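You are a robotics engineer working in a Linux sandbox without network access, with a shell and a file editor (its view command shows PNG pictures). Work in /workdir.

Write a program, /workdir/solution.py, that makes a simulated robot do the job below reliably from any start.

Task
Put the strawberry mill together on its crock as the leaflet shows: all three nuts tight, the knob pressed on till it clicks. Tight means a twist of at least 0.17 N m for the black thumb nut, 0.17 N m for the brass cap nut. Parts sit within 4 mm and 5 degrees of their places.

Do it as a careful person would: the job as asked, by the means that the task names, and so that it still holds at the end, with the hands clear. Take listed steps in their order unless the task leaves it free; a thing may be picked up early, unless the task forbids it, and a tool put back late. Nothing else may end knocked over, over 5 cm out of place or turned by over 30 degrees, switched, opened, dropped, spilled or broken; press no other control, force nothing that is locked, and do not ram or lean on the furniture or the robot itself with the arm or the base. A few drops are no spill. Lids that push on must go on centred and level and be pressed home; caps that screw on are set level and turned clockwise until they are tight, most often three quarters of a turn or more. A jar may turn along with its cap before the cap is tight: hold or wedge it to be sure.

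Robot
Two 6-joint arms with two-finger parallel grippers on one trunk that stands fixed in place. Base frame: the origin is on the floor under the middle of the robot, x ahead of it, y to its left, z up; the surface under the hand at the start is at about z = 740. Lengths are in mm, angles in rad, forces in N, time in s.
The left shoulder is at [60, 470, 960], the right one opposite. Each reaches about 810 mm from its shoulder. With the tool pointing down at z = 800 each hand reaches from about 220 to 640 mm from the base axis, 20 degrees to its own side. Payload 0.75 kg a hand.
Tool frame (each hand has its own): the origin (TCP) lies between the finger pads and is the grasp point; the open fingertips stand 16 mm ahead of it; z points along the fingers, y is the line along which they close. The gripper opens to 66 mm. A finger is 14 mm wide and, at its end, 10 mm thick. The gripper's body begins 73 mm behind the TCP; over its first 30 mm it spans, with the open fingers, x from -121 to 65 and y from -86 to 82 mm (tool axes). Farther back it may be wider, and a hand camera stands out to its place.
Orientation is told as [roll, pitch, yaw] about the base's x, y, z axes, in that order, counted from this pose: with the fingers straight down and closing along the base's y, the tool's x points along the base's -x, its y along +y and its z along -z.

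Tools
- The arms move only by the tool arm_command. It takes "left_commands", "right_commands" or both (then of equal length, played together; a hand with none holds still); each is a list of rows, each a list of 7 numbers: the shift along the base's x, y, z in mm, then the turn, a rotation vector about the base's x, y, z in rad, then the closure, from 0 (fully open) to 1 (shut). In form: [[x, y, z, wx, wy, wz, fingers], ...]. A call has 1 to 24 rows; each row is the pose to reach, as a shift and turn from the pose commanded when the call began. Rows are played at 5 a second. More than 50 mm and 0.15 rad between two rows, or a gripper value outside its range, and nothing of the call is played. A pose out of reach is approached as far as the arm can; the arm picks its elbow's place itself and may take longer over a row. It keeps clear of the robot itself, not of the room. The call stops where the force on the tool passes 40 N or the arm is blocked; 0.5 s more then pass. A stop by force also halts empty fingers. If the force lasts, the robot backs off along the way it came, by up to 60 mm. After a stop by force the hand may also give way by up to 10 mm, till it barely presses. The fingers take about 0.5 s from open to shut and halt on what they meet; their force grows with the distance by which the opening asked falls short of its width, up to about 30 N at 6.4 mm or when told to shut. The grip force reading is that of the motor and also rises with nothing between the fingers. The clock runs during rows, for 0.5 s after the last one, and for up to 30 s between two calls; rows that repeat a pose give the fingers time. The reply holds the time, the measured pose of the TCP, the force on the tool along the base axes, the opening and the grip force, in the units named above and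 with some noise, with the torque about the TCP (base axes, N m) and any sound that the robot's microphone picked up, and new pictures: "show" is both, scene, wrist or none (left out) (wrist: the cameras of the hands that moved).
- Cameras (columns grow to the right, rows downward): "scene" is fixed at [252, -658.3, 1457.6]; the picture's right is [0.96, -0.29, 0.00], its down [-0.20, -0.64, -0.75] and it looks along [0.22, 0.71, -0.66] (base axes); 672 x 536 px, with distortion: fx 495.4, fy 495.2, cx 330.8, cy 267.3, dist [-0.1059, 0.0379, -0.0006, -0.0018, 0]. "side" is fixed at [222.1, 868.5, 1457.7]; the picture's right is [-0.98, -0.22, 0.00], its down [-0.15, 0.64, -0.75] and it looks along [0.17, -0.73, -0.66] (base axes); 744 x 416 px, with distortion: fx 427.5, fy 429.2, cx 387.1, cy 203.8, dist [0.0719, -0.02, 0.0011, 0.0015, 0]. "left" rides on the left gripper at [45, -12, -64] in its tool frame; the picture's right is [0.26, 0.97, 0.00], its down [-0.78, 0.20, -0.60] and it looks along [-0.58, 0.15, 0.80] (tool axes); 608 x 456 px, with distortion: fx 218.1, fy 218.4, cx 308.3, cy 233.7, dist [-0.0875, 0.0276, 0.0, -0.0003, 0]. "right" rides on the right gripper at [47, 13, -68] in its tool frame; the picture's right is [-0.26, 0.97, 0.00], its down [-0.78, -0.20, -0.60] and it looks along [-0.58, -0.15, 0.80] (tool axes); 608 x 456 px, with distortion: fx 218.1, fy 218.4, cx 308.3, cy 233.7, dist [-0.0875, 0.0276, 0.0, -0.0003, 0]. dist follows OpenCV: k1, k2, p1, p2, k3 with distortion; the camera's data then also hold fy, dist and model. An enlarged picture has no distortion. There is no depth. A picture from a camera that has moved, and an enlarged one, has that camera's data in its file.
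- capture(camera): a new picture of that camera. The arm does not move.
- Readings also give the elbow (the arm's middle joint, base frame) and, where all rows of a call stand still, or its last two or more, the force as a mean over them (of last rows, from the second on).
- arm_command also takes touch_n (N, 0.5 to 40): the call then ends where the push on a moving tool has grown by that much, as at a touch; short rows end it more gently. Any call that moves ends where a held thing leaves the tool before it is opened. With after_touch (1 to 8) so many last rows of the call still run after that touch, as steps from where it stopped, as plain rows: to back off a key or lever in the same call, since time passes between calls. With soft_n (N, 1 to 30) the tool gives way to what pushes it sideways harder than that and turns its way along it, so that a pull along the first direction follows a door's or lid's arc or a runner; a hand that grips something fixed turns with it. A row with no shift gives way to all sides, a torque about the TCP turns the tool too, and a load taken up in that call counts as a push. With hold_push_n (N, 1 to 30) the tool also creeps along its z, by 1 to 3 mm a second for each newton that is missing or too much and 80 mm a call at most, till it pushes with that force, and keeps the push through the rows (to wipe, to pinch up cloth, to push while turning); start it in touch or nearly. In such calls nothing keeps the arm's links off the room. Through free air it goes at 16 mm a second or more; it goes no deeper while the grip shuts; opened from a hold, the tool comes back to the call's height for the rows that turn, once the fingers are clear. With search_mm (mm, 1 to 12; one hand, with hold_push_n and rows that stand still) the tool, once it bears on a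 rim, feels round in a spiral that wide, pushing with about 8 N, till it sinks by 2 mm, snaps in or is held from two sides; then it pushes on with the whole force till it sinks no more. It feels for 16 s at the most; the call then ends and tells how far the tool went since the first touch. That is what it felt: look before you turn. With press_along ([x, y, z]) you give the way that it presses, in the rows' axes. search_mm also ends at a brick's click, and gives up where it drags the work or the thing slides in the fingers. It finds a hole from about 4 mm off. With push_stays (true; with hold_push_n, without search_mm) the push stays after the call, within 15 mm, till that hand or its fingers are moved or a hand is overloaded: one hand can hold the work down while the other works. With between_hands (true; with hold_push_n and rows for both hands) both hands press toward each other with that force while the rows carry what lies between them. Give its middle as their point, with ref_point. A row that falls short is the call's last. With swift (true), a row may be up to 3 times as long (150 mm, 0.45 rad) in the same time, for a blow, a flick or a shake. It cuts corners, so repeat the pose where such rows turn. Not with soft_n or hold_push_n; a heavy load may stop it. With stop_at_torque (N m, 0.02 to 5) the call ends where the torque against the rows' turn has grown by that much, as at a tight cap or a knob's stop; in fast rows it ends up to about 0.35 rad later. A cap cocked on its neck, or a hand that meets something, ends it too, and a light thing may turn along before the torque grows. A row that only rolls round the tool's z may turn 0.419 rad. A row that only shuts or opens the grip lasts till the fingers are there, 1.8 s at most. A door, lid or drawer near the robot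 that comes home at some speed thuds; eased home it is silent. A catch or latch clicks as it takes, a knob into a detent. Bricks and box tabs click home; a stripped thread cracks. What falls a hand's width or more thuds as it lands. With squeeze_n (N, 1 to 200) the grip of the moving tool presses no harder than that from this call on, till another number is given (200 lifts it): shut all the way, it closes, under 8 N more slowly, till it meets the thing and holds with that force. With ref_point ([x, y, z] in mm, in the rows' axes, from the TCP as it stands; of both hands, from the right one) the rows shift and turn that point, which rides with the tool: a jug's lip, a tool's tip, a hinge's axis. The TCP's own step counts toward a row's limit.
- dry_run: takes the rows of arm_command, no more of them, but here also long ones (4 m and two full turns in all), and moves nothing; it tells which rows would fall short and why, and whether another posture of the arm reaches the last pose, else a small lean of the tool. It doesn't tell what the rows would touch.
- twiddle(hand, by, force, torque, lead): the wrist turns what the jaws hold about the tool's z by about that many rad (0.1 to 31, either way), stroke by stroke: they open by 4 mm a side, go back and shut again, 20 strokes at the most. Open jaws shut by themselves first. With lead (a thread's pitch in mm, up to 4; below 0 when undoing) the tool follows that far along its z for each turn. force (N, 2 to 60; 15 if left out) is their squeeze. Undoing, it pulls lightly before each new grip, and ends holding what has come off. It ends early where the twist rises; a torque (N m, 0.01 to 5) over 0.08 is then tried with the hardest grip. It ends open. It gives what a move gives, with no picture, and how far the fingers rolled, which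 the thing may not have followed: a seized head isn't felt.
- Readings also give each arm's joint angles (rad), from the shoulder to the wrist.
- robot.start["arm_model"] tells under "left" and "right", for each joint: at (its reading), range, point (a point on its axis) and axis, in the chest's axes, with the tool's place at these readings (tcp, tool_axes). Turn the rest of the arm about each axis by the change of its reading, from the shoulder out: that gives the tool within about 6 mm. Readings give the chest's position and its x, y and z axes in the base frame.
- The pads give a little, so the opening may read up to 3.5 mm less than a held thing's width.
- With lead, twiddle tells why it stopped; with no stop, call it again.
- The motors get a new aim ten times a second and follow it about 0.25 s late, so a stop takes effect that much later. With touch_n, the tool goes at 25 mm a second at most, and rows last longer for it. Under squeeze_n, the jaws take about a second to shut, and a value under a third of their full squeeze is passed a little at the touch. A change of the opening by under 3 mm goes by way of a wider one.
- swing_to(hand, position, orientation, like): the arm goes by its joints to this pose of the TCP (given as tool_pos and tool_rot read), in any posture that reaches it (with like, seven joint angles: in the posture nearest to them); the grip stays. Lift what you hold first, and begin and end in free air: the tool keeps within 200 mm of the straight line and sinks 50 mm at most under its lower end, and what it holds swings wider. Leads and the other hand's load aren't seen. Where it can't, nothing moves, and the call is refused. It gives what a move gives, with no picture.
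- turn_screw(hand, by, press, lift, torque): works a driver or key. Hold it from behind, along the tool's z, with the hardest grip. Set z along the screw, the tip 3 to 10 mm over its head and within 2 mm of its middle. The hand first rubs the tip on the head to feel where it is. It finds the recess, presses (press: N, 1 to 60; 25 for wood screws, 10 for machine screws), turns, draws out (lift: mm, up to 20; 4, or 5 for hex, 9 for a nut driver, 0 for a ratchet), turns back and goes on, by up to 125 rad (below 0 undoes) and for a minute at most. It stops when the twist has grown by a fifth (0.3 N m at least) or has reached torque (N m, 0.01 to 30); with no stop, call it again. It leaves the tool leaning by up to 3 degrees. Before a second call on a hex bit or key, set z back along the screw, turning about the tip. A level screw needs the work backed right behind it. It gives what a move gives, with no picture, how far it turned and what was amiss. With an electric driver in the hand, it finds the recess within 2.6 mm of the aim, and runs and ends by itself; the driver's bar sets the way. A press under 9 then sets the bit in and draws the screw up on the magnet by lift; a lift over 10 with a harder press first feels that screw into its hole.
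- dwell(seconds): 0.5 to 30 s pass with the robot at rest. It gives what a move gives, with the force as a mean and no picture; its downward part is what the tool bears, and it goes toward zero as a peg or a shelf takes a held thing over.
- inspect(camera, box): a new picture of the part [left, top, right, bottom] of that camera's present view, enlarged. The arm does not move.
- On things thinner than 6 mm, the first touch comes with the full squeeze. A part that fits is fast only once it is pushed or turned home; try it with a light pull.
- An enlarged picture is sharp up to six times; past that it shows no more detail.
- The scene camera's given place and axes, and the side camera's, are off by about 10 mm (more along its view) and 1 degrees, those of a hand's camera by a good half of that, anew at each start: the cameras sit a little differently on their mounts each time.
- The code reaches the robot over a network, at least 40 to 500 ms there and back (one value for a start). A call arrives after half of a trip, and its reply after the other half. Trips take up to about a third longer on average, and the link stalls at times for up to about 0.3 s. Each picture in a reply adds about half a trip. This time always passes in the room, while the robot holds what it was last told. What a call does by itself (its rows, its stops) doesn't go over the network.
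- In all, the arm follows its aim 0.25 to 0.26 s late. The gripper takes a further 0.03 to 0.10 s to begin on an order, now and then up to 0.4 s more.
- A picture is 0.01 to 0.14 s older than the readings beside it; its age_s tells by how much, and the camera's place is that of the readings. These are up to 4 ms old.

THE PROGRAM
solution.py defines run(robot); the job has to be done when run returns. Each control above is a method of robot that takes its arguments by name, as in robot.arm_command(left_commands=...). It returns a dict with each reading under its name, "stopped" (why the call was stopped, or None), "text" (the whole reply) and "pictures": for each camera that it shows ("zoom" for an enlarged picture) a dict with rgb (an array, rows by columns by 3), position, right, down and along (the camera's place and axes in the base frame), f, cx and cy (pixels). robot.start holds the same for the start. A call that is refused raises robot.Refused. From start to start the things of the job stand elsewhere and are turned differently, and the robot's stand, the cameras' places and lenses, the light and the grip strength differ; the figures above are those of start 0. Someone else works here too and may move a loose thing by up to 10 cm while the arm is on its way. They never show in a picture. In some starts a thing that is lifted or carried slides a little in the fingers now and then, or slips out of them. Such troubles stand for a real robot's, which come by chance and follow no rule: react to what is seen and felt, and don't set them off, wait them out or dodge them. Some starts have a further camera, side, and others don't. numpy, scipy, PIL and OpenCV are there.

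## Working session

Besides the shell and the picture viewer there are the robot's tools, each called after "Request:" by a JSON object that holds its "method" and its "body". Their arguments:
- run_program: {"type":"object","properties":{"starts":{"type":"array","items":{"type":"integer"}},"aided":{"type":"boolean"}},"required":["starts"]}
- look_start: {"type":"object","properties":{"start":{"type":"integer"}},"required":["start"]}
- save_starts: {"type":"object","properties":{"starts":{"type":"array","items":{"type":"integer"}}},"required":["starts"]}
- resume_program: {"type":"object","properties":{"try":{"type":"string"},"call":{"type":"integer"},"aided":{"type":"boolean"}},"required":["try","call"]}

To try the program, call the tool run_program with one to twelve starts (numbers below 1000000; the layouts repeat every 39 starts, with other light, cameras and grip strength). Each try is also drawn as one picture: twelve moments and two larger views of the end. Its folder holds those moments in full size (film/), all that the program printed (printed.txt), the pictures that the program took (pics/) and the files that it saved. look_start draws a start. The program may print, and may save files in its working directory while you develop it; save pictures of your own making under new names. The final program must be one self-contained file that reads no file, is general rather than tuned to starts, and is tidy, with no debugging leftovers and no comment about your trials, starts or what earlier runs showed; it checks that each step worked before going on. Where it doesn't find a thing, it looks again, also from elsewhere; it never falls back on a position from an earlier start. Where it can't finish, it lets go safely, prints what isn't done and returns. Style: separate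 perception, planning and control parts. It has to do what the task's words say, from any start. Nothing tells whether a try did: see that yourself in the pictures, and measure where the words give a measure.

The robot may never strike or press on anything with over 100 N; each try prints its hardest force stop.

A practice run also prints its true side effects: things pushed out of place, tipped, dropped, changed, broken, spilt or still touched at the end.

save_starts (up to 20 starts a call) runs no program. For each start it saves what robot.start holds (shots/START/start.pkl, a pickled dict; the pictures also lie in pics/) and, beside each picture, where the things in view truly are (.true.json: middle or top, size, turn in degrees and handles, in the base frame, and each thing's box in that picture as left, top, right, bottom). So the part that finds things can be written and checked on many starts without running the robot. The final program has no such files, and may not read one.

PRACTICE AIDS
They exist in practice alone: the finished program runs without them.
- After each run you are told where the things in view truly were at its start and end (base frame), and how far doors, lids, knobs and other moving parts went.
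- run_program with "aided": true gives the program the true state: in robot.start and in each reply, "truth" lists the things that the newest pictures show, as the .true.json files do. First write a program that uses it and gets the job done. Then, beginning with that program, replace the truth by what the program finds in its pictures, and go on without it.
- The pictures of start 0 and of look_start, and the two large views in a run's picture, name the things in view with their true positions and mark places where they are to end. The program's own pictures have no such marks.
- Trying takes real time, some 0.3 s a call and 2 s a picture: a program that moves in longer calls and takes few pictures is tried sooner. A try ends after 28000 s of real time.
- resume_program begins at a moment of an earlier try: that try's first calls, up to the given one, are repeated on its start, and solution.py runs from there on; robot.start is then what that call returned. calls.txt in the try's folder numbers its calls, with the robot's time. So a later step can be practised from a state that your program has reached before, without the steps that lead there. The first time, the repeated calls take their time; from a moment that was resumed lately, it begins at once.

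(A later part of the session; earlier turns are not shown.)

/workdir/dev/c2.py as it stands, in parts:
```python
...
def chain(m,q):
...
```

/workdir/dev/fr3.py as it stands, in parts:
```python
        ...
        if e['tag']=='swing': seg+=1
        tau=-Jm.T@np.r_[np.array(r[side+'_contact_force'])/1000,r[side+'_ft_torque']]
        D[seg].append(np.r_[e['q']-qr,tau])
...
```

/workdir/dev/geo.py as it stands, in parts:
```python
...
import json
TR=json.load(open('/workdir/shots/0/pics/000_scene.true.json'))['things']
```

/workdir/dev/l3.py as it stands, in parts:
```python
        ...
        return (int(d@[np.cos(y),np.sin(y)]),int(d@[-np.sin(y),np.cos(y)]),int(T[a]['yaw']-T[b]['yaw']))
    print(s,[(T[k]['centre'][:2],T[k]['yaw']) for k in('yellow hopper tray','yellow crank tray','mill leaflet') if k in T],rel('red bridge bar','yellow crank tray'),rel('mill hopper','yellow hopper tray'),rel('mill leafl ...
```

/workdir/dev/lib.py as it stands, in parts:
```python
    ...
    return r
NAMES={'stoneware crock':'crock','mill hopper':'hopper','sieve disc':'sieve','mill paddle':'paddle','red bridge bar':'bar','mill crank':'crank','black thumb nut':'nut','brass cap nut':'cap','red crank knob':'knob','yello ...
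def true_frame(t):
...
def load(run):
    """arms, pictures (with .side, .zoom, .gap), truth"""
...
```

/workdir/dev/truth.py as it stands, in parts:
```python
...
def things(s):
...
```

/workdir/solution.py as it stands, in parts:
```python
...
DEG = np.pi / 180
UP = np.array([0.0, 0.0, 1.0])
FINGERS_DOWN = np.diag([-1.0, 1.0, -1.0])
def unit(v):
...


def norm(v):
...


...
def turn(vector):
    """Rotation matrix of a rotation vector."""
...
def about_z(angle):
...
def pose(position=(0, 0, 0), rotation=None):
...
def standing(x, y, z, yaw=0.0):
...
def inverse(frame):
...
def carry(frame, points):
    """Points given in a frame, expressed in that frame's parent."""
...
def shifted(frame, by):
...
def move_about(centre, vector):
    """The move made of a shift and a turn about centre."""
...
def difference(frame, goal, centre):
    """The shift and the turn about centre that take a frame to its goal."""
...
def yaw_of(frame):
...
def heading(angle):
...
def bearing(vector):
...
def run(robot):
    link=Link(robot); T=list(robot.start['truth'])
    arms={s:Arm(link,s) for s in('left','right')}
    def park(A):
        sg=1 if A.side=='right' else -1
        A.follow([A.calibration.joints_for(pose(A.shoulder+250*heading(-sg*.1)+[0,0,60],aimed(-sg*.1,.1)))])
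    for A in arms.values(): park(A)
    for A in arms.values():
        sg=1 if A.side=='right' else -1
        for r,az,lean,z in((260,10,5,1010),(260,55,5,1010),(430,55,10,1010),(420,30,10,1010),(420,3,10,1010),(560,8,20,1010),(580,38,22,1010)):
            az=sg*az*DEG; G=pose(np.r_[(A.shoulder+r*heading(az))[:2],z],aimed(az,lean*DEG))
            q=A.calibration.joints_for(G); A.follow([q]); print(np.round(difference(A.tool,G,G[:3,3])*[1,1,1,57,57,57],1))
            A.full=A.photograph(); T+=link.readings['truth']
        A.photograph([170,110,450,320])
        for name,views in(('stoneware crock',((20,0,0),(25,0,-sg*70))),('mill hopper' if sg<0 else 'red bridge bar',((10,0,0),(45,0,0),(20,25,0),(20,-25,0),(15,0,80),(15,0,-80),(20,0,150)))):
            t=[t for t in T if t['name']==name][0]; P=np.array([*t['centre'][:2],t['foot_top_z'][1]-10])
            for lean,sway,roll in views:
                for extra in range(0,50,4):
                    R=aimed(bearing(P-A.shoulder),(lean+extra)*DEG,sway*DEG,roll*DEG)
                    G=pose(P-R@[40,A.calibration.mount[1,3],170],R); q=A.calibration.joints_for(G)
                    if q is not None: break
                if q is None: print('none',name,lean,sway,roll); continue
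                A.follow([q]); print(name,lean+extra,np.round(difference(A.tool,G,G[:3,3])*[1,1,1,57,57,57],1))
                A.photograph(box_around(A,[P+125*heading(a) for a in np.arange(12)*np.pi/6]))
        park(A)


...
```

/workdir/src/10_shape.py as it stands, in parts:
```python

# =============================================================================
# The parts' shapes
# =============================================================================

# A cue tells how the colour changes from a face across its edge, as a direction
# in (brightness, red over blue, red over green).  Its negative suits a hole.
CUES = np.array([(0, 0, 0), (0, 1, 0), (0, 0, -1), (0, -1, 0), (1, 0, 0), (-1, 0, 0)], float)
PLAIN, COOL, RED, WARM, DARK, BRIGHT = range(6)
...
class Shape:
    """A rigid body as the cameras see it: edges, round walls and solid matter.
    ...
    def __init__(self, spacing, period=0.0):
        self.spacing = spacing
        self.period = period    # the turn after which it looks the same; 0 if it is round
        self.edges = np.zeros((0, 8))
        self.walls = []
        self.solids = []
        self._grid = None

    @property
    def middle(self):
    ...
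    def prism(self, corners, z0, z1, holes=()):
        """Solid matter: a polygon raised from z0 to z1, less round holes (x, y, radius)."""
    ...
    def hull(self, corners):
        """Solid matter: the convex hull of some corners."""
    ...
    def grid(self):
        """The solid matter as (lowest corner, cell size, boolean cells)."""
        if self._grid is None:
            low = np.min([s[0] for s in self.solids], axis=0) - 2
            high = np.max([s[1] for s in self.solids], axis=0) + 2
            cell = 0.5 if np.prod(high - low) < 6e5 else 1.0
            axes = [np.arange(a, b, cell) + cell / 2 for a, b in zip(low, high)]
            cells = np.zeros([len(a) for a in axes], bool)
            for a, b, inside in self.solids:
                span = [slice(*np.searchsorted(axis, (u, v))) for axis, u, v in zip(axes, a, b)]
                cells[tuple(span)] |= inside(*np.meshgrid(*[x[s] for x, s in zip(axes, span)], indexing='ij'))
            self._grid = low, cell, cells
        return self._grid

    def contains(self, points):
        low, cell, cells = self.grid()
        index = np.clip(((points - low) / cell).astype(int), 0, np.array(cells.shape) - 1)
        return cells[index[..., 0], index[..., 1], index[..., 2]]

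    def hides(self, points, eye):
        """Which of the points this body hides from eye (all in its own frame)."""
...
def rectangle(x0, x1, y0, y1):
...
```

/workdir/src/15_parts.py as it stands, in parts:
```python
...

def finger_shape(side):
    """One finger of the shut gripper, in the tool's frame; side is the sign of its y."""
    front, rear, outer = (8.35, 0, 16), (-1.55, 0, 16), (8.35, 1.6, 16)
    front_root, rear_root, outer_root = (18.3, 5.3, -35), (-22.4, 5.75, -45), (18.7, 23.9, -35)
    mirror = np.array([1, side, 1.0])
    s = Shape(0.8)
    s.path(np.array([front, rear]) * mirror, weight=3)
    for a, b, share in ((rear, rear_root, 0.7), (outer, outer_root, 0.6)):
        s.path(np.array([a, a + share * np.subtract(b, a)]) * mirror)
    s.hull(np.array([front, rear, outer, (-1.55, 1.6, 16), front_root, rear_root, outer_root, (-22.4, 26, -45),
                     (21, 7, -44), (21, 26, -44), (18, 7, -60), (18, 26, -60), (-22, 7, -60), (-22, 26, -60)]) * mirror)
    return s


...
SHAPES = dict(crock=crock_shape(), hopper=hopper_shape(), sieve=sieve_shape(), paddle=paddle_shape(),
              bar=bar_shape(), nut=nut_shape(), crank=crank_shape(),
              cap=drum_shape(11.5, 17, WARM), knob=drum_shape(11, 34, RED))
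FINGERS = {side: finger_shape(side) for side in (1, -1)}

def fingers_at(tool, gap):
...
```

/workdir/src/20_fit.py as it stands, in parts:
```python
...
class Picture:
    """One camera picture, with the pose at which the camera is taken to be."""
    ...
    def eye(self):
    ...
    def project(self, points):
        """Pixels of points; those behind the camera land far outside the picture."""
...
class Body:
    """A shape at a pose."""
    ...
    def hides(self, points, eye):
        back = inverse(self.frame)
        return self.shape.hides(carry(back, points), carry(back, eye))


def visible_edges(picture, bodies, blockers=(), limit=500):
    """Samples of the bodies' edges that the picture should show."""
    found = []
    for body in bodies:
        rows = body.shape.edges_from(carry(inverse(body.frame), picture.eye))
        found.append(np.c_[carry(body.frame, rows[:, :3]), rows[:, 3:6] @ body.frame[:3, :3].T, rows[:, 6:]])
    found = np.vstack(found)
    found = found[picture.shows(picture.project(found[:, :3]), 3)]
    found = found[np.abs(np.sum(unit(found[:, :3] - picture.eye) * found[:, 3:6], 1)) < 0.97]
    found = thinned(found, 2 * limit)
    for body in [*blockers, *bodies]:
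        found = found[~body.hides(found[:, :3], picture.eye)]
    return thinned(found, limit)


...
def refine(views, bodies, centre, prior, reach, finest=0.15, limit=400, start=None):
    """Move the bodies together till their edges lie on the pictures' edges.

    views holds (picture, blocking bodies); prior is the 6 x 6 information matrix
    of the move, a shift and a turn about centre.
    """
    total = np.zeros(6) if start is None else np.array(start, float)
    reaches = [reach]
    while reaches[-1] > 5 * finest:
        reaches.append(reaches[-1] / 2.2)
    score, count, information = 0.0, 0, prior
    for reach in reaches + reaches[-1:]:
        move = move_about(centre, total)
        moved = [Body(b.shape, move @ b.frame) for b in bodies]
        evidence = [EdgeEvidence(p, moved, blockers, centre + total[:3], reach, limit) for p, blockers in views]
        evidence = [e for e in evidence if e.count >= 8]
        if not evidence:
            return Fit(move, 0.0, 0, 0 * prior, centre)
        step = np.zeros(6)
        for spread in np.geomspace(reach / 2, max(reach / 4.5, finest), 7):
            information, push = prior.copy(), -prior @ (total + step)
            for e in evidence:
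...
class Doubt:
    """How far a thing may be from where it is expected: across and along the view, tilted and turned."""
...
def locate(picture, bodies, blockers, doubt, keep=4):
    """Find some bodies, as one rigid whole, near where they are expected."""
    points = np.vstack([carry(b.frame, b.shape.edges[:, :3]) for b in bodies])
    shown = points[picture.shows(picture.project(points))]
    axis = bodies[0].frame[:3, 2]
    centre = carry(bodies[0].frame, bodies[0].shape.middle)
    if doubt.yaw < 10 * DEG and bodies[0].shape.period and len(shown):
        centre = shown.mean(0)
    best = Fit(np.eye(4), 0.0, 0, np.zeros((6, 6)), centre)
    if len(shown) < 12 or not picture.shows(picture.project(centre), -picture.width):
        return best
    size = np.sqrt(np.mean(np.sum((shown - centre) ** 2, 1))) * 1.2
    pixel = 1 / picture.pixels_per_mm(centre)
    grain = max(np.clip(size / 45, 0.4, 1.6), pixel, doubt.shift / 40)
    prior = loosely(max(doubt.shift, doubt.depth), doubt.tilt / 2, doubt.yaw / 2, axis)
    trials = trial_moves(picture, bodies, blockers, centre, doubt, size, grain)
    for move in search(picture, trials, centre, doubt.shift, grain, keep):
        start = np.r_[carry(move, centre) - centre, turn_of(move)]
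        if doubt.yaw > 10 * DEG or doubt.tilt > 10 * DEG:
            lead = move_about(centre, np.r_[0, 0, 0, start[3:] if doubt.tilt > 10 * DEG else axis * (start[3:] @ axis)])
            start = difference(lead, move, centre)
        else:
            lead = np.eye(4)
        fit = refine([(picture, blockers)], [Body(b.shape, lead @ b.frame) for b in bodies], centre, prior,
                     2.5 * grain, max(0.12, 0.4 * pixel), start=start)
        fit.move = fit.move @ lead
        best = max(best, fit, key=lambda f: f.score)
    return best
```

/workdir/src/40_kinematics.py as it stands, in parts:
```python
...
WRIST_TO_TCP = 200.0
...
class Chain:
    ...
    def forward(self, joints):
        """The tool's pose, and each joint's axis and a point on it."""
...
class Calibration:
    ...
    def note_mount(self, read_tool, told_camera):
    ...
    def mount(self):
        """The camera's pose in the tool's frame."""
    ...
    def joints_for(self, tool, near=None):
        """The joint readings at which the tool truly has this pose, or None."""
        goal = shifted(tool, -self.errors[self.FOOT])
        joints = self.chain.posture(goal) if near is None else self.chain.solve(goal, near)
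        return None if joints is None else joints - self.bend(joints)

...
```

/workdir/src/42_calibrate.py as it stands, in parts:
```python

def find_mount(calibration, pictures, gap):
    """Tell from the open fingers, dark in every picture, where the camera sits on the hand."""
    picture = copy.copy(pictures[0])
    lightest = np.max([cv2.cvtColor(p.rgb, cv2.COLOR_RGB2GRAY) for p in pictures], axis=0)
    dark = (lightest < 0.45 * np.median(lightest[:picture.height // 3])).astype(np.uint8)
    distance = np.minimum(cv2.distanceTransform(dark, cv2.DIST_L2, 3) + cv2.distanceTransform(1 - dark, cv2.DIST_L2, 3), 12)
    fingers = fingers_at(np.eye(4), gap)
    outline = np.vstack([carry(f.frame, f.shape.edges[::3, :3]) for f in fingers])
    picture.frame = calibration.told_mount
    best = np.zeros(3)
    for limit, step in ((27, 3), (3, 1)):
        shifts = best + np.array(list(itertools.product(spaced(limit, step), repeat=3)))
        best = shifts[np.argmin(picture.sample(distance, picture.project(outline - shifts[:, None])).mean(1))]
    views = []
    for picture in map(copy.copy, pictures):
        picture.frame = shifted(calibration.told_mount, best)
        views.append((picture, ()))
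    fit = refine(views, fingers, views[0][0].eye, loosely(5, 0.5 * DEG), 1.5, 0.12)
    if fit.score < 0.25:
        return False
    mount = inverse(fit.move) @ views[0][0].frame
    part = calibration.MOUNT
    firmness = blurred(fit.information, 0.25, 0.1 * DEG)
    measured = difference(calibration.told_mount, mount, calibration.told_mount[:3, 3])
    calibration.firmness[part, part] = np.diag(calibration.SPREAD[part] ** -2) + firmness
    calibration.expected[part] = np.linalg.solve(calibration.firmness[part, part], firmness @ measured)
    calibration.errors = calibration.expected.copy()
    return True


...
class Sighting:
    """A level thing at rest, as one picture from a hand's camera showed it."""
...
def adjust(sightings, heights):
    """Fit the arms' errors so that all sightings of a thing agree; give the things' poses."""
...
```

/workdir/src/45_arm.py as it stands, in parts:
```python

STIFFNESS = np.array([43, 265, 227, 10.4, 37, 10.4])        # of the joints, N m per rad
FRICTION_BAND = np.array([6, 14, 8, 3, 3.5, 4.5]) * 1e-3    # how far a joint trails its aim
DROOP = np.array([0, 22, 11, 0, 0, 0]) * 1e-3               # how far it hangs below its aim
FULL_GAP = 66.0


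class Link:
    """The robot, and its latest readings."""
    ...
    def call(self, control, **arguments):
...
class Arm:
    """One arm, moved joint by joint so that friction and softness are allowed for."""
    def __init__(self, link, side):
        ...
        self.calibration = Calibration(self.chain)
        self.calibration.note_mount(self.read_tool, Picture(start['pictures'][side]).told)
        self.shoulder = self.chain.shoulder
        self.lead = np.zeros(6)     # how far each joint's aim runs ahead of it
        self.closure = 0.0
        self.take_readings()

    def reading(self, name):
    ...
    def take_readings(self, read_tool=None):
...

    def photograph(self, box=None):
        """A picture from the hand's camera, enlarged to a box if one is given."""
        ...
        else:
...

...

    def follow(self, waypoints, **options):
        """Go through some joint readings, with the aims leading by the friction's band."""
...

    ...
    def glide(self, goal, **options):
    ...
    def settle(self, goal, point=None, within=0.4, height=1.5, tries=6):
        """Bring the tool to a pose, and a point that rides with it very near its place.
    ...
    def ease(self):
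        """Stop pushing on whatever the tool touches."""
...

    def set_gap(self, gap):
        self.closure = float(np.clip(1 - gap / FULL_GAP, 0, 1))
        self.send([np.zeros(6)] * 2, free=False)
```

View /workdir/view/a.png

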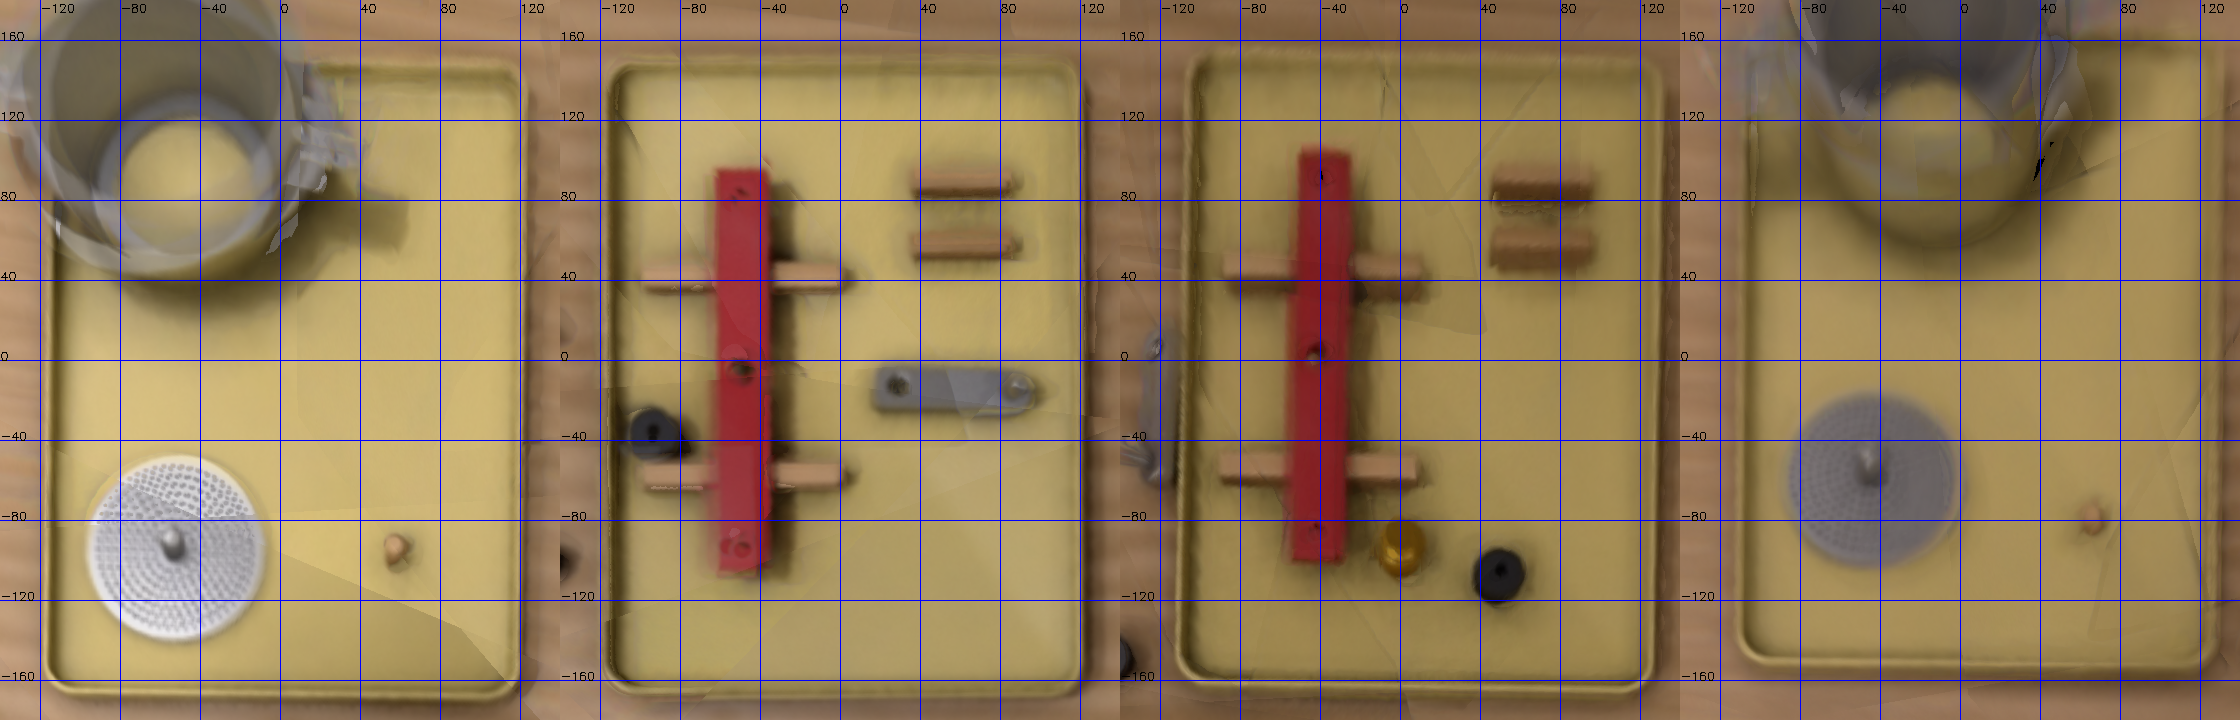

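```bash
cd /workdir; git init -q 2>/dev/null; git mv 2>/dev/null; mv src/40_kinematics.py src/30_kinematics.py; mv src/42_calibrate.py src/32_calibrate.py; mv src/45_arm.py src/50_arm.py
python - <<'E'
import re
p='/workdir/src/10_shape.py'; s=open(p).read()
s=s.replace("""        self._grid = None

    @property""","""        self._grid = self._surface = None

    @property""")
s=s.replace("""            cell = 0.5 if np.prod(high - low) < 6e5 else 1.0
""","""            cell = 0.5 if np.prod(high - low) < 6e5 else 1.0 if np.prod(high - low) < 5e6 else 4.0
            low, high = low - cell, high + cell
""")
s=s.replace("""    def contains(self, points):""","""    def surface(self):
        \"\"\"A search tree of points that cover the surface.\"\"\"
        if self._surface is None:
            low, cell, cells = self.grid()
            index = np.argwhere(cells & ~ndimage.binary_erosion(cells))
            self._surface = cKDTree(low + cell * (index[np.unique(index // 2 @ (1e8, 1e4, 1), return_index=True)[1]] + 0.5))
        return self._surface

    def cloud(self, spacing):
        points = self.surface().data
        return points[np.unique(np.floor(points / spacing) @ (1e8, 1e4, 1), return_index=True)[1]]

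    def contains(self, points):""")
open(p,'w').write(s)

p='/workdir/src/15_parts.py'; s=open(p).read()
s=s.replace('''def finger_shape(side):''','''def tray_shape(rests):
    """A tray, with x along its long side; rests holds the wooden pieces on it as (outline, height)."""
    s = Shape(3.0, 2 * np.pi)
    s.prism(rectangle(-160, 160, -120, 120), 0, 4)
    for k in (1, -1):
        s.prism(rectangle(k * 153, k * 160, -120, 120), 0, 17)
        s.prism(rectangle(-160, 160, k * 113, k * 120), 0, 17)
    for corners, height in rests:
        s.prism(corners, 0, height)
    return s


def leaflet_shape():
    """The board that leans back; the origin is the middle of its foot."""
    s = Shape(3.0, 2 * np.pi)
    s.hull([(x, y, z) for x, z in ((0, 0), (195, 0), (195, 268), (0, 6)) for y in (-215, 215)])
    return s


def finger_shape(side):''')
s=s.replace('''FINGERS = {''','''SHAPES.update({'left tray': tray_shape([(rectangle(-90, -80, -65, -55), 20)]),
               'right tray': tray_shape([(rectangle(x - 5, x + 5, 0, 100), 16) for x in (-50, 50)]
                                        + [(rectangle(x - 5, x + 5, -85, -35), 16) for x in (65, 95)]),
               'leaflet': leaflet_shape(), 'second nut': SHAPES['nut']})
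FINGERS = {''')
open(p,'w').write(s)

p='/workdir/src/20_fit.py'; s=open(p).read()
s=s.replace('''        return self.shape.hides(carry(back, points), carry(back, eye))
''','''        return self.shape.hides(carry(back, points), carry(back, eye))

    def distances(self, points, most):
        """How far the points are from the surface, up to a limit."""
        tree, local = self.shape.surface(), carry(inverse(self.frame), points)
        near = np.all((local > tree.mins - most) & (local < tree.maxes + most), axis=1)
        found = np.full(len(points), float(most))
        found[near] = np.minimum(tree.query(local[near], distance_upper_bound=most)[0], most)
        return found

    def moved(self, move):
        return Body(self.shape, move @ self.frame)

    @property
    def middle(self):
        return carry(self.frame, self.shape.middle)
''')
s=s.replace("moved = [Body(b.shape, move @ b.frame) for b in bodies]","moved = [b.moved(move) for b in bodies]")
s=s.replace("[Body(b.shape, move @ b.frame) for b in bodies]","[b.moved(move) for b in bodies]")
s=s.replace("[Body(b.shape, lead @ b.frame) for b in bodies]","[b.moved(lead) for b in bodies]")
s=s.replace("centre = carry(bodies[0].frame, bodies[0].shape.middle)","centre = bodies[0].middle")
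open(p,'w').write(s)

p='/workdir/src/30_kinematics.py'; s=open(p).read()
s=s.replace("""
# =============================================================================
# Control
# =============================================================================

""","\n")
open(p,'w').write(s)
E
cat > src/40_plan.py <<'E'


# =============================================================================
# Planning
# =============================================================================

TABLE = 740.0
TIP = 16.0              # how far the fingertips stand ahead of the TCP
FULL_GAP = 66.0
HOVER = 45.0            # how far from a grasp the hand stops to look


class World:
    """Where everything stands."""

    def __init__(self):
        self.things = {}    # name -> Body; a held part is not among them

    def put(self, name, frame):
        self.things[name] = Body(SHAPES[name], frame)

    def frame(self, name):
        return self.things[name].frame

    def others(self, *names):
        return [body for name, body in self.things.items() if name not in names]

    def clearance(self, cloud, without=(), most=20.0):
        """The least room left around some points, each with a radius."""
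        points, radii = cloud[:, :3], cloud[:, 3]
        low, high, least = points.min(0), points.max(0), min(most, np.min(points[:, 2] - radii) - TABLE)
        for body in self.others(*without):
            tree = body.shape.surface()
            centre = carry(body.frame, (tree.mins + tree.maxes) / 2)
            if norm(centre - np.clip(centre, low, high)) < norm(tree.maxes - tree.mins) / 2 + most:
                least = min(least, np.min(body.distances(points, most + 8) - radii))
        return least


def box_cloud(low, high, spacing):
    axes = [np.linspace(a, b, int((b - a) / spacing) + 2) for a, b in zip(low, high)]
    points = np.stack(np.meshgrid(*axes), -1).reshape(-1, 3)
    return points[np.any((points == low) | (points == high), axis=1)]


def with_radius(points, radius):
    return np.c_[points, np.broadcast_to(radius, len(points))]


def finger_cloud(shape):
    fine, coarse = shape.cloud(2.5), shape.cloud(6.0)
    return np.vstack([with_radius(fine[fine[:, 2] > -8], 0.4), with_radius(coarse[coarse[:, 2] <= -8], 2.0)])


FINGER_CLOUDS = {side: finger_cloud(shape) for side, shape in FINGERS.items()}
PALM_CLOUD = with_radius(np.vstack([box_cloud((-26, -86, -105), (26, 86, -73), 10),
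                                    box_cloud((-121, -25, -115), (-26, 25, -73), 10),
                                    box_cloud((26, -32, -105), (65, 32, -66), 10),
                                    box_cloud((-32, -32, -230), (32, 32, -105), 16)]), 5.0)


def placed(frame, cloud):
    return np.c_[carry(frame, cloud[:, :3]), cloud[:, 3]]


def hand_cloud(gap):
    return np.vstack([PALM_CLOUD] + [cloud + (0, side * gap / 2, 0, 0) for side, cloud in FINGER_CLOUDS.items()])


def part_cloud(name):
    shape = SHAPES[name]
    return with_radius(shape.cloud(max(3.0, 5 * shape.spacing)), 0.0)


def pointing(yaw, lean, sway=0.0):
    """The tool's axes when it leans out along a compass direction, its camera on the inner side."""
    return about_z(yaw) @ turn([sway, -lean, 0]) @ FINGERS_DOWN


class Grasp:
    """A way to hold a part: the tool's pose in the part's frame, and the part's width there."""

    def __init__(self, centre, yaw, lean, width, bite, cost=0.0, pad=2.5):
        axes = pointing(yaw, lean)
        lift = bite * (np.cos(lean) - 1) + 5 * abs(np.sin(lean))
        self.tool = pose(np.array(centre) + max(lift, 0) * UP - axes @ (pad, 0, TIP - bite), axes)
        self.width, self.lean, self.cost = width, lean, cost + 2.0 * lean ** 2


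def grasps_of(name, upright=False):
    """The ways to hold a part that stands as it does in the mill."""
    around, both = np.arange(24) * 15 * DEG, (0, np.pi)
    leans = [0.0] if upright else np.array([0, 12, 24, 35, 45]) * DEG
    either = np.array([0, 12, 24, 35, 45, -12, -24]) * DEG
    if name == 'crock':
        return [Grasp((k * 91, 0, 98), yaw, lean, 40.8, 9) for k in (1, -1) for yaw in both for lean in either]
    if name == 'hopper':
        return [Grasp(62.85 * heading(at) + 47 * UP, at + yaw + np.pi / 2, lean, 10.3, 6, abs(np.cos(at)))
                for at in around if abs(np.cos(at)) < 0.8 for yaw in both for lean in either]
    if name == 'bar':
        return [Grasp((0, 0, 3), yaw, lean, 26, 7) for yaw in both for lean in either]
    if name == 'crank':
        return [Grasp((26, 0, 4.5), yaw, lean, 19.5, 3) for yaw in both for lean in either]
    height, width, bite = dict(sieve=(12, 11, 7), paddle=(42, 12, 10), nut=(9, 25, 6), cap=(11, 23, 6),
                               knob=(22, 22, 10))[name.split()[-1]]
    return [Grasp((0, 0, height), yaw, lean, width, bite, pad=2.5 * np.sin(lean)) for yaw in around for lean in leans]


def strain(arm, joints):
    """How awkward a posture is."""
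    wrist = carry(arm.chain.forward(joints)[0], (0, 0, -WRIST_TO_TCP))
    return (max(0.0, norm(wrist - arm.shoulder) - 540) ** 2 / 4000 + 0.5 * joints[3] ** 2
            + 0.05 * joints[5] ** 2 + 3 * max(0.0, 0.7 - joints[4]) ** 2)


class Station:
    """A pose at which an arm can open or shut its fingers on a part."""

    def __init__(self, arm, tool, above, opening, cost):
        self.arm, self.tool, self.above, self.opening, self.cost = arm, tool, above, opening, cost


class Planner:
    """Chooses grasps, places and ways through the room."""

    def __init__(self, world, arms):
        self.world, self.arms = world, arms

    def station(self, arm, name, frame, grasp, rise=None):
        """Check a grasp on a part at frame.  The hand comes along its fingers, or straight down from rise."""
        tool = frame @ grasp.tool
        above = tool @ pose((0, 0, -HOVER)) if rise is None else shifted(tool, rise * UP)
        postures = []
        for stop in (tool, above, shifted(tool, 25 * UP)):
            postures.append(arm.calibration.joints_for(stop))
            if postures[-1] is None:
                return None
        best, part = None, Body(SHAPES[name], frame)
        for extra in (22, 14, 8, 5):
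            opening = min(grasp.width + extra, FULL_GAP)
            cloud = placed(tool, hand_cloud(opening))
            room = np.min(part.distances(cloud[:, :3], 12) - cloud[:, 3])
            around = self.world.clearance(cloud, [name])
            if min(room, around) < 0.3:
                continue
            beside = self.world.clearance(cloud + (0, 0, 4, 0), [name])
            cost = 0.3 * max(0.0, 4.5 - beside) ** 2 + (4 / extra) ** 2
            if best is None or cost < best.cost:
                best = Station(arm, tool, above, opening, cost)
            if beside > 4.5:
                break
        if best is not None:
            best.cost += max(strain(arm, joints) for joints in postures)
        return best

    def transfer(self, name, goals, rise, upright=False, arms=None):
        """The best way to bring a part to one of the goals in one go: (cost, grasp, pick, place, goal), or None."""
        best = None
        for arm in arms or self.arms:
            places = {}
            for grasp in sorted(grasps_of(name, upright), key=lambda g: g.cost):
                if best and grasp.cost > best[0]:
                    break
                pick = self.station(arm, name, self.world.frame(name), grasp)
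                for goal in goals if pick else ():
                    key = np.round(goal @ grasp.tool + 1e-4, 2).tobytes()
                    if key not in places:
                        places[key] = self.station(arm, name, goal, grasp, rise)
                    if places[key] and (not best or grasp.cost + pick.cost + places[key].cost < best[0]):
                        best = grasp.cost + pick.cost + places[key].cost, grasp, pick, places[key], goal
        return best

    def route(self, arm, goal):
        """Joint waypoints to a tool pose: up, across and down, no higher than need be.  None if there are none."""
        cloud = hand_cloud(arm.gap)
        if arm.held:
            cloud = np.vstack([cloud, placed(arm.grip, part_cloud(arm.held))])

        def room(joints):
            return self.world.clearance(placed(arm.calibration.tool(joints), cloud), most=16)

        def raised(tool, height):
            for inward in (0, 20, 40, 70) if height > 40 else (0,):
                pull = inward * unit((arm.shoulder - tool[:3, 3]) * (1, 1, 0))
                joints = arm.calibration.joints_for(shifted(tool, height * UP + pull))
                if joints is not None:
                    return joints
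            return None

        def passable(a, b, ends):
            span = difference(arm.calibration.tool(a), arm.calibration.tool(b), arm.calibration.tool(a)[:3, 3])
            length = norm(span[:3]) + 150 * np.abs(a - b).max()
            shares = np.linspace(0, 1, int(length / 18) + 2)
            for share in shares[np.argsort(np.abs(shares - 0.5))]:
                allowed = min(14, ends[0] + 0.2 * share * length, ends[1] + 0.2 * (1 - share) * length)
                if room(a + share * (b - a)) < allowed - 1:
                    return False
            return True

        end = arm.calibration.joints_for(goal)
        if end is None:
            return None
        rooms = room(arm.joints), room(end)
        for up, down in sorted(itertools.product((0, 25, 60, 100, 150, 200), repeat=2), key=sum):
            first, last = raised(arm.tool, up) if up else arm.joints, raised(goal, down) if down else end
            if (first is not None and last is not None
                    and passable(first, last, (14 if up else rooms[0], 14 if down else rooms[1]))
                    and (not up or passable(arm.joints, first, (rooms[0], min(14, rooms[0]))))
                    and (not down or passable(last, end, (min(14, rooms[1]), rooms[1])))):
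                return [first] * bool(up) + [last] * bool(down) + [end]
        return None

    def viewpoint(self, arm, point, distance=170.0, lean=10 * DEG, sway=0.0, roll=0.0):
        """A free tool pose from which the camera sees a point beyond the fingertips, or None."""
        for back, extra in itertools.product((0, 40, 80), np.arange(0, 60, 5) * DEG):
            axes = pointing(bearing(point - arm.shoulder), lean + extra, sway) @ about_z(-roll)
            tool = pose(point - axes @ (-10, arm.calibration.mount[1, 3], distance + back), axes)
            if arm.calibration.joints_for(tool) is not None and self.world.clearance(placed(tool, hand_cloud(FULL_GAP))) > 15:
                return tool
        return None
E
python - <<'E'
p='/workdir/src/50_arm.py'; s=open(p).read()
s=s.replace("""

STIFFNESS =""","""

# =============================================================================
# Control
# =============================================================================

STIFFNESS =""",1).replace("FULL_GAP = 66.0\n","")
s=s.replace("""        self.calibration.note_mount(self.read_tool, Picture(start['pictures'][side]).told)
""","""        self.lens = Picture(start['pictures'][side])
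        self.calibration.note_mount(self.read_tool, self.lens.told)
""")
s=s.replace("""        self.closure = 0.0
        self.take""","""        self.closure = 0.0
        self.held, self.grip = None, None   # the part in the fingers, and its pose in the tool's frame
        self.take""")
a=s.index("    def photograph(self"); b=s.index("    def follow(self")
s=s[:a]+'''    def photograph(self, points=None):
        """A picture from the hand's camera, enlarged to some points if they are given."""
        if points is None:
            picture = Picture(self.link.call('capture', camera=self.side)['pictures'][self.side])
        else:
            self.lens.frame = self.tool @ self.calibration.mount
            size = np.array([self.lens.width, self.lens.height])
            pixels = np.clip(self.lens.project(points), 0, size)
            half = np.maximum(np.ptp(pixels, axis=0) / 2 + 6, size / 12)
            middle = np.clip((pixels.min(0) + pixels.max(0)) / 2, size / 12, size - size / 12)
            box = [int(v) for v in np.r_[np.maximum(middle - half, 0), np.minimum(middle + half, size)]]
            picture = Picture(self.link.call('inspect', camera=self.side, box=box)['pictures']['zoom'])
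        self.calibration.note_mount(self.read_tool, picture.told)
        self.take_readings(picture.told @ inverse(self.calibration.told_mount))
        picture.joints, picture.frame = self.joints, self.tool @ self.calibration.mount
        return picture

    def send(self, changes, free=True, step=40.0, **options):
        """Change the joints' aims by each of the given amounts in turn; True unless the robot stopped.

        A row moves the tool by step mm at the most, and the motion starts and ends gently.
        """
        start, before = self.joints - DROOP + self.lead, self.joints
        corners = start + np.vstack([np.zeros(6), changes])
        path = np.vstack([corners[:1]] + [np.linspace(a, b, int(np.abs(a - b).max() / 0.05) + 2)[1:]
                                          for a, b in zip(corners, corners[1:])])
        frames = [self.chain.forward(joints)[0] for joints in path]
        legs = [difference(a, b, a[:3, 3]) for a, b in zip(frames, frames[1:])]
        covered = np.cumsum([0] + [max(norm(d[:3]), norm(d[3:]) * min(step / 0.135, 300), 1e-6) for d in legs])
        marks = [0.0]
        while marks[-1] < covered[-1]:
            marks.append(marks[-1] + min(step, 10 + 0.8 * marks[-1], 1.5 + 0.55 * (covered[-1] - marks[-1])))
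        aims = [self.chain.forward(np.array([np.interp(mark, covered, column) for column in path.T]))[0] for mark in marks]
        for first in range(0, len(aims) - 1, 24):
            base = aims[first]
            rows = [[*map(float, difference(base, aim, base[:3, 3])), self.closure] for aim in aims[first + 1:first + 25]]
            reply = self.link.call('arm_command', **{f'{self.side}_commands': rows}, **options)
            if reply['stopped']:
                break
        self.take_readings()
        self.lead = self.lead + changes[-1] - (self.joints - before)
        if reply['stopped']:
            self.lead = np.zeros(6)
        elif free:
            self.lead = np.clip(self.lead, -1.3 * FRICTION_BAND, 1.3 * FRICTION_BAND)
        return not reply['stopped']

'''+s[b:]
s=s.replace('''    def set_gap(self, gap):
        self.closure = float(np.clip(1 - gap / FULL_GAP, 0, 1))
        self.send([np.zeros(6)] * 2, free=False)''','''    def set_gap(self, gap, **options):
        self.closure = float(np.clip(1 - gap / FULL_GAP, 0, 1))
        self.send([np.zeros(6)], free=False, **options)''')
open(p,'w').write(s)
E
cat > src/60_job.py <<'E'


# =============================================================================
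# The job
# =============================================================================

class Setback(Exception):
    """A step did not go as planned."""


class Workshop:
    """The two arms in their world, and the skills that all steps share."""

    def __init__(self, robot):
        self.link = Link(robot)
        self.left, self.right = self.arms = [Arm(self.link, side) for side in ('left', 'right')]
        self.world = World()
        self.planner = Planner(self.world, self.arms)

    def other(self, arm):
        return self.right if arm is self.left else self.left

    def travel(self, arm, goal):
        waypoints = self.planner.route(arm, goal)
        if waypoints is None:
            raise Setback('there is no free way for the hand')
        for joints in waypoints:
            if not arm.follow([joints]):
                raise Setback('the hand met something on its way')

    def park(self, arm):
        outward = 0.1 * np.sign(arm.shoulder[1])
        rest = pose(arm.shoulder + 260 * heading(outward) + 50 * UP, pointing(outward, 0.1))
        if norm(arm.tool[:3, 3] - rest[:3, 3]) > 40:
            self.travel(arm, rest)

    def sight(self, arm, bodies, doubt, blockers=()):
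        """Take a close picture of some bodies and find them in it."""
        points = np.vstack([carry(b.frame, b.shape.edges[::5, :3]) for b in bodies])
        picture = arm.photograph(np.vstack([points + way for way in np.vstack([np.eye(3), -np.eye(3)]) * doubt.shift]))
        fit = locate(picture, bodies, fingers_at(arm.tool, arm.gap) + list(blockers), doubt)
        fit.picture = picture
        return fit
E
cat > dev/harness.py <<'E'


import pickle, traceback, os, sys, time
np.set_printoptions(linewidth=200,suppress=True,precision=2)
NAMES={'stoneware crock':'crock','mill hopper':'hopper','sieve disc':'sieve','mill paddle':'paddle','red bridge bar':'bar','mill crank':'crank','black thumb nut':'nut','brass cap nut':'cap','red crank knob':'knob','yellow hopper tray':'left tray','yellow crank tray':'right tray','mill leaflet':'leaflet'}
SIX=np.array([1,1,1,57.3,57.3,57.3])
def true_frame(t):
    F=standing(t['centre'][0],t['centre'][1],t['foot_top_z'][0],t['yaw']*DEG)
    if 'tray' in t['name']: return F@standing(0,0,0,np.pi/2)
    if 'leaflet' in t['name']: return F@standing(0,0,0,np.pi/2)@pose([-96,0,0])
    return F@pose([-26.7,0,0]) if t['name']=='mill crank' else F
LOG=open('log.txt','w')
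def log(*a): print(f'[{REC.count()}]',*[(round(x,2) if isinstance(x,float) else x) for x in a],file=LOG,flush=True)
class Recorder:
    def __init__(s,robot,offset=0):
        s._r=robot; s.start=robot.start; s.Refused=robot.Refused; s.log=[('start',{},s._strip(robot.start))]; s.offset=offset; s.truth=robot.start.get('truth',[])
    def count(s): return s.offset+len(s.log)-1
    def _strip(s,r):
        r=dict(r); r['pictures']={k:{a:b for a,b in p.items() if a!='rgb'} for k,p in r.get('pictures',{}).items()}
        return r
    def __getattr__(s,name):
        def f(**k):
            r=getattr(s._r,name)(**k); s.log.append((name,k,s._strip(r)))
            if r.get('truth'): s.truth=r['truth']
            if r.get('stopped'): log('STOPPED',name,r['stopped'])
            for l in r['text'].split('\n'):
                if 'sound' in l or 'heard' in l: log('SOUND',l)
            return r
        return f
    def save(s): pickle.dump(s.log,open('rec.pkl','wb'))
def overlay(pic,bodies=(),blockers=(),text=''):
    im=(255*(pic.rgb[:,:,::-1]/255.)**0.75).astype(np.uint8)
    if len(bodies):
        P=visible_edges(pic,bodies,blockers,300)[:,:3]
        for u,v in np.round(pic.project(P)).astype(int): im[min(v,im.shape[0]-1),max(u-1,0):u+1]=(0,255,0)
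    cv2.putText(im,text,(3,14),0,.5,(0,0,0),3); cv2.putText(im,text,(3,14),0,.5,(255,255,255),1)
    return im
def shape_name(shape):
    return next((n for n,s in SHAPES.items() if s is shape),None) or ('finger',next(k for k,s in FINGERS.items() if s is shape))
_locate=locate
def locate(picture,bodies,blockers,doubt,**k):
    t=time.process_time(); fit=_locate(picture,bodies,blockers,doubt,**k); names='+'.join(shape_name(b.shape) for b in bodies)
    d=difference(np.eye(4),fit.move,bodies[0].middle)*SIX
    log('locate',names,fit.score,fit.count,d.round(1),time.process_time()-t)
    tag=f'fit{REC.count():04d}_{names}'
    while os.path.exists(tag+'.jpg'): tag+='_'
    cv2.imwrite(tag+'.jpg',overlay(picture,[b.moved(fit.move) for b in bodies],blockers,f'{REC.count()} {names} {fit.score:.2f} {fit.count}'),[1,92])
    pickle.dump(dict(pic={k:v for k,v in vars(picture).items() if k not in('_tones','rgb')},png=cv2.imencode('.png',picture.rgb)[1].tobytes(),bodies=[(shape_name(b.shape),b.frame) for b in bodies],blockers=[(shape_name(b.shape),b.frame) for b in blockers],doubt=vars(doubt),move=fit.move,score=fit.score),open(tag+'.pkl','wb'))
    return fit
def snapshot(job,tag):
    plain=lambda o,skip:{k:v for k,v in vars(o).items() if k not in skip}
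    pickle.dump(dict(call=REC.count(),start=FIRST,readings={k:v for k,v in job.link.readings.items() if k!='pictures'},
        job=plain(job,('link','left','right','arms','world','planner')),
        world=plain(job.world,('things',)),things={n:b.frame for n,b in job.world.things.items()},
        arms=[(plain(a,('link','chain','calibration','lens')),plain(a.calibration,('chain',))) for a in job.arms]),open(f'ck_{tag}.pkl','wb'))
    log('checkpoint',tag)
def begin(robot,cls,resume=None):
    global REC,FIRST
    if resume is None:
        REC=Recorder(robot); FIRST={k:v for k,v in robot.start.items() if k!='pictures'}; FIRST['pictures']={k:{**p,'rgb':np.zeros_like(p['rgb'][:,:,:1])} for k,p in robot.start['pictures'].items() if k in('left','right')}
        return cls(REC)
    ck=pickle.load(open(f'/workdir/runs/{resume[0]}/ck_{resume[1]}.pkl','rb')); FIRST=ck['start']
    REC=Recorder(robot,ck['call']); now=robot.start; REC.start=FIRST; job=cls(REC)
    job.link.readings.update(ck['readings']); job.link.readings.update(now)
    vars(job).update(ck['job']); vars(job.world).update(ck['world'])
    for n,F in ck['things'].items(): job.world.put(n,F)
    for a,(d,c) in zip(job.arms,ck['arms']): vars(a).update(d); vars(a.calibration).update(c); a.take_readings()
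    return job
def truths(name=None):
    return [(NAMES[t['name']],t['centre'],t.get('yaw'),t.get('tilt'),t.get('foot_top_z')) for t in REC.truth if t['name'] in NAMES and (name is None or NAMES[t['name']] in name)]
def side_shot(camera='scene',point=None,half=60):
    """a zoomed picture from a fixed camera, for the developer's eyes"""
    d=json.load(open(f'/workdir/start0/pics/000_{camera}.json')); d['rgb']=np.zeros((9,9,3)); px=Picture(d).project(np.array(point,float))
    r=REC.inspect(camera=camera,box=[int(px[0]-half),int(px[1]-half*.75),int(px[0]+half),int(px[1]+half*.75)])
    cv2.imwrite(f'fit{REC.count():04d}_{camera}.jpg',overlay(Picture(r['pictures']['zoom']),text=str(REC.count())))
import json
def run(robot):
    try: main(robot)
    except Exception: print(traceback.format_exc()[-700:]); log(traceback.format_exc())
    finally: REC.save()
E
cat > dev/e1.py <<'E'


def truth_world(job):
    nuts=0
    for t in json.load(open('/workdir/shots/0/pics/000_scene.true.json'))['things']+[dict(name='mill leaflet',centre=[779,7,873],yaw=-91,foot_top_z=[740,1005],size=1)]:
        if t['name'] in NAMES and 'size' in t:
            n=NAMES[t['name']]
            if n=='nut': n=['nut','second nut'][nuts]; nuts+=1
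            job.world.put(n,true_frame(t))
def calibrate(job):
    W=job.world; S=[]; H=dict(crock=740,hopper=744,bar=756); first={n:W.frame(n) for n in H}
    for A in job.arms: job.park(A)
    for A in job.arms:
        sg=1 if A.side=='right' else -1; pics=[]
        for r,az,lean in((420,3,10),(560,8,20),(420,30,10),(580,38,22),(430,55,10)):
            az=sg*az*DEG; job.travel(A,pose(np.r_[(A.shoulder+r*heading(az))[:2],1010],pointing(az,lean*DEG))); pics.append(A.photograph())
        log(find_mount(A.calibration,pics,A.gap),A.calibration.errors[12:18])
        anchor='hopper' if sg<0 else 'bar'; n=0
        for name,dist,lean,sway,roll in((anchor,170,10,0,0),(anchor,150,30,0,0),(anchor,130,15,15,80),(anchor,130,15,-15,-80),(anchor,110,15,0,150),('crock',130,15,0,0),('crock',110,25,0,-sg*70)):
            G=job.planner.viewpoint(A,W.things[name].middle,dist,lean*DEG,sway*DEG,roll*DEG)
            if G is None: log('no view',name,lean,sway,roll); continue
            job.travel(A,G); log('arrive',(difference(A.tool,G,G[:3,3])*SIX).round(1))
            fit=job.sight(A,[W.things[name]],Doubt(45,20,7*DEG,9*DEG) if n<3 else Doubt(20,10,3*DEG,4*DEG)); n+=1
            s=Sighting(A.calibration,fit.picture,name,fit.move@W.frame(name),fit); S.append(s)
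            for k,F in adjust(S,H).items(): W.put(k,F)
        job.park(A)
    log('misfits',[round(s.misfit) for s in S])
    for n in H: log(n,difference(first[n],W.frame(n),first[n][:3,3])*SIX)
def main(robot):
    job=begin(robot,Workshop); truth_world(job); calibrate(job); snapshot(job,'cal')
    W=job.world; A=job.left
    best=min(((job.planner.station(A,'crock',W.frame('crock'),g),g) for g in grasps_of('crock')),key=lambda x:x[0].cost+x[1].cost if x[0] else 1e9)
    st,g=best; log(st.cost,st.opening,g.lean/DEG,st.tool)
    A.set_gap(st.opening); job.travel(A,st.above); log('arrive',(difference(A.tool,st.above,st.above[:3,3])*SIX).round(1))
    fit=job.sight(A,[W.things['crock']],Doubt(10,5,1.5*DEG,3*DEG)); F=fit.move@W.frame('crock'); G=F@g.tool
    A.glide(G,step=20); log('glide',(difference(A.tool,G,G[:3,3])*SIX).round(1)); log(A.settle(G,within=1)); log('settle',(difference(A.tool,G,G[:3,3])*SIX).round(1))
    A.set_gap(0); log('gap',A.gap,A.reading('finger_force'),A.reading('contact_force')); snapshot(job,'grip')
    side_shot('side',F[:3,3]+[0,0,90],50)
    T0=A.tool
    for dz in(3,6,10,14,18):
        A.send([A.calibration.joints_for(shifted(T0,dz*UP),A.joints)-A.calibration.joints_for(T0,A.joints)-(A.calibration.joints_for(shifted(T0,(dz-3)*UP),A.joints)-A.calibration.joints_for(T0,A.joints))],free=False) if 0 else None
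    # tow
    goal=standing(440,150,F[2,3],yaw_of(F)-20*DEG)@inverse(F)@T0
    way=difference(T0,goal,T0[:3,3])
    for k in range(1,7):
        G=move_about(T0[:3,3],way*k/6)@T0
        q=A.calibration.joints_for(G,A.joints); A.send([q-A.joints],free=False,step=10)
        log(k,(difference(A.tool,G,G[:3,3])*SIX).round(1),'lead',A.lead*1000,A.reading('contact_force'),A.gap)
    for k in range(3):
        q=A.calibration.joints_for(G,A.joints); A.send([q-A.joints],free=False,step=10)
        log(k,(difference(A.tool,G,G[:3,3])*SIX).round(1),'lead',A.lead*1000,A.reading('contact_force'),A.gap)
    side_shot('side',[440,150,830],50); log(truths('crock'))
    A.ease(); log('eased',(difference(A.tool,G,G[:3,3])*SIX).round(1),A.lead*1000)
    A.set_gap(62); log('open',(difference(A.tool,G,G[:3,3])*SIX).round(1),A.lead*1000)
    W.put('crock',G@inverse(T0)@F); A.glide(A.tool@pose([0,0,-50]),step=20)
    fit=job.sight(A,[W.things['crock']],Doubt(20,5,1.5*DEG,12*DEG)); F=fit.move@W.frame('crock'); W.put('crock',standing(*F[:2,3],740,yaw_of(F))); log(F,truths('crock'))
    job.park(A); snapshot(job,'towed')
E
dev/build.sh dev/harness.py dev/e1.py; python - <<'E'
import time;t=time.time()
import os; os.chdir('/tmp'); exec(open('/workdir/solution.py').read()); print(time.time()-t)
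for n,s in SHAPES.items(): t=time.time(); print(n,s.surface().n,round(time.time()-t,2),len(part_cloud(n)))
print(len(hand_cloud(30)))
E
```

```text
1569 solution.py
0.7961070537567139
crock 32094 0.21 1755
hopper 12500 0.08 627
sieve 13160 0.03 464
paddle 12033 0.07 824
bar 11682 0.04 476
nut 1728 0.01 228
crank 4205 0.01 503
cap 1948 0.01 232
knob 2918 0.01 344
left tray 46218 0.13 426
right tray 48066 0.12 446
leaflet 5830 0.03 1740
second nut 1728 0.0 228
1756
```

Request:
{"method": "run_program", "body": {"starts": [0], "aided": true}}

```text
start 0: the program ran to its end; ended at 180 s after 83 calls; force stops 0; side effects: none; picture: runs/009_start0/film.png
truly, at the start (base frame, mm): stoneware crock middle [507.0, 45.0, 795.0], turned 165.0 degrees; mill hopper middle [552.0, 467.0, 775.0], turned -95.0 degrees; sieve disc middle [369.0, 451.0, 754.0], turned 96.0 degrees; mill paddle middle [322.0, 53.0, 773.0], turned -3.0 degrees; red bridge bar middle [434.0, -213.0, 759.0], turned -1.0 degrees; mill crank middle [425.0, -318.0, 757.0], turned -93.0 degrees; black thumb nut middle [344.0, -103.0, 747.0], turned -62.0 degrees; black thumb nut middle [404.0, -167.0, 751.0], turned 153.0 degrees; brass cap nut middle [337.0, -21.0, 748.0], turned 6.0 degrees; red crank knob middle [462.0, -93.0, 757.0], turned -96.0 degrees; yellow hopper tray middle [459.0, 405.0, 749.0], turned -84.0 degrees; yellow crank tray middle [433.0, -263.0, 748.0], turned -91.0 degrees
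truly, at the end (base frame, mm): stoneware crock middle [441.0, 155.0, 795.0], turned 146.0 degrees; mill hopper middle [552.0, 467.0, 775.0], turned -95.0 degrees; sieve disc middle [369.0, 451.0, 754.0], turned 96.0 degrees; mill paddle middle [322.0, 53.0, 773.0], turned -3.0 degrees; red bridge bar middle [434.0, -213.0, 759.0], turned -1.0 degrees; mill crank middle [425.0, -318.0, 757.0], turned -93.0 degrees; black thumb nut middle [344.0, -103.0, 747.0], turned -62.0 degrees; black thumb nut middle [404.0, -167.0, 751.0], turned 153.0 degrees; brass cap nut middle [337.0, -21.0, 748.0], turned 6.0 degrees; red crank knob middle [462.0, -93.0, 757.0], turned -96.0 degrees; yellow hopper tray middle [459.0, 405.0, 749.0], turned -84.0 degrees; yellow crank tray middle [433.0, -263.0, 748.0], turned -91.0 degrees
```

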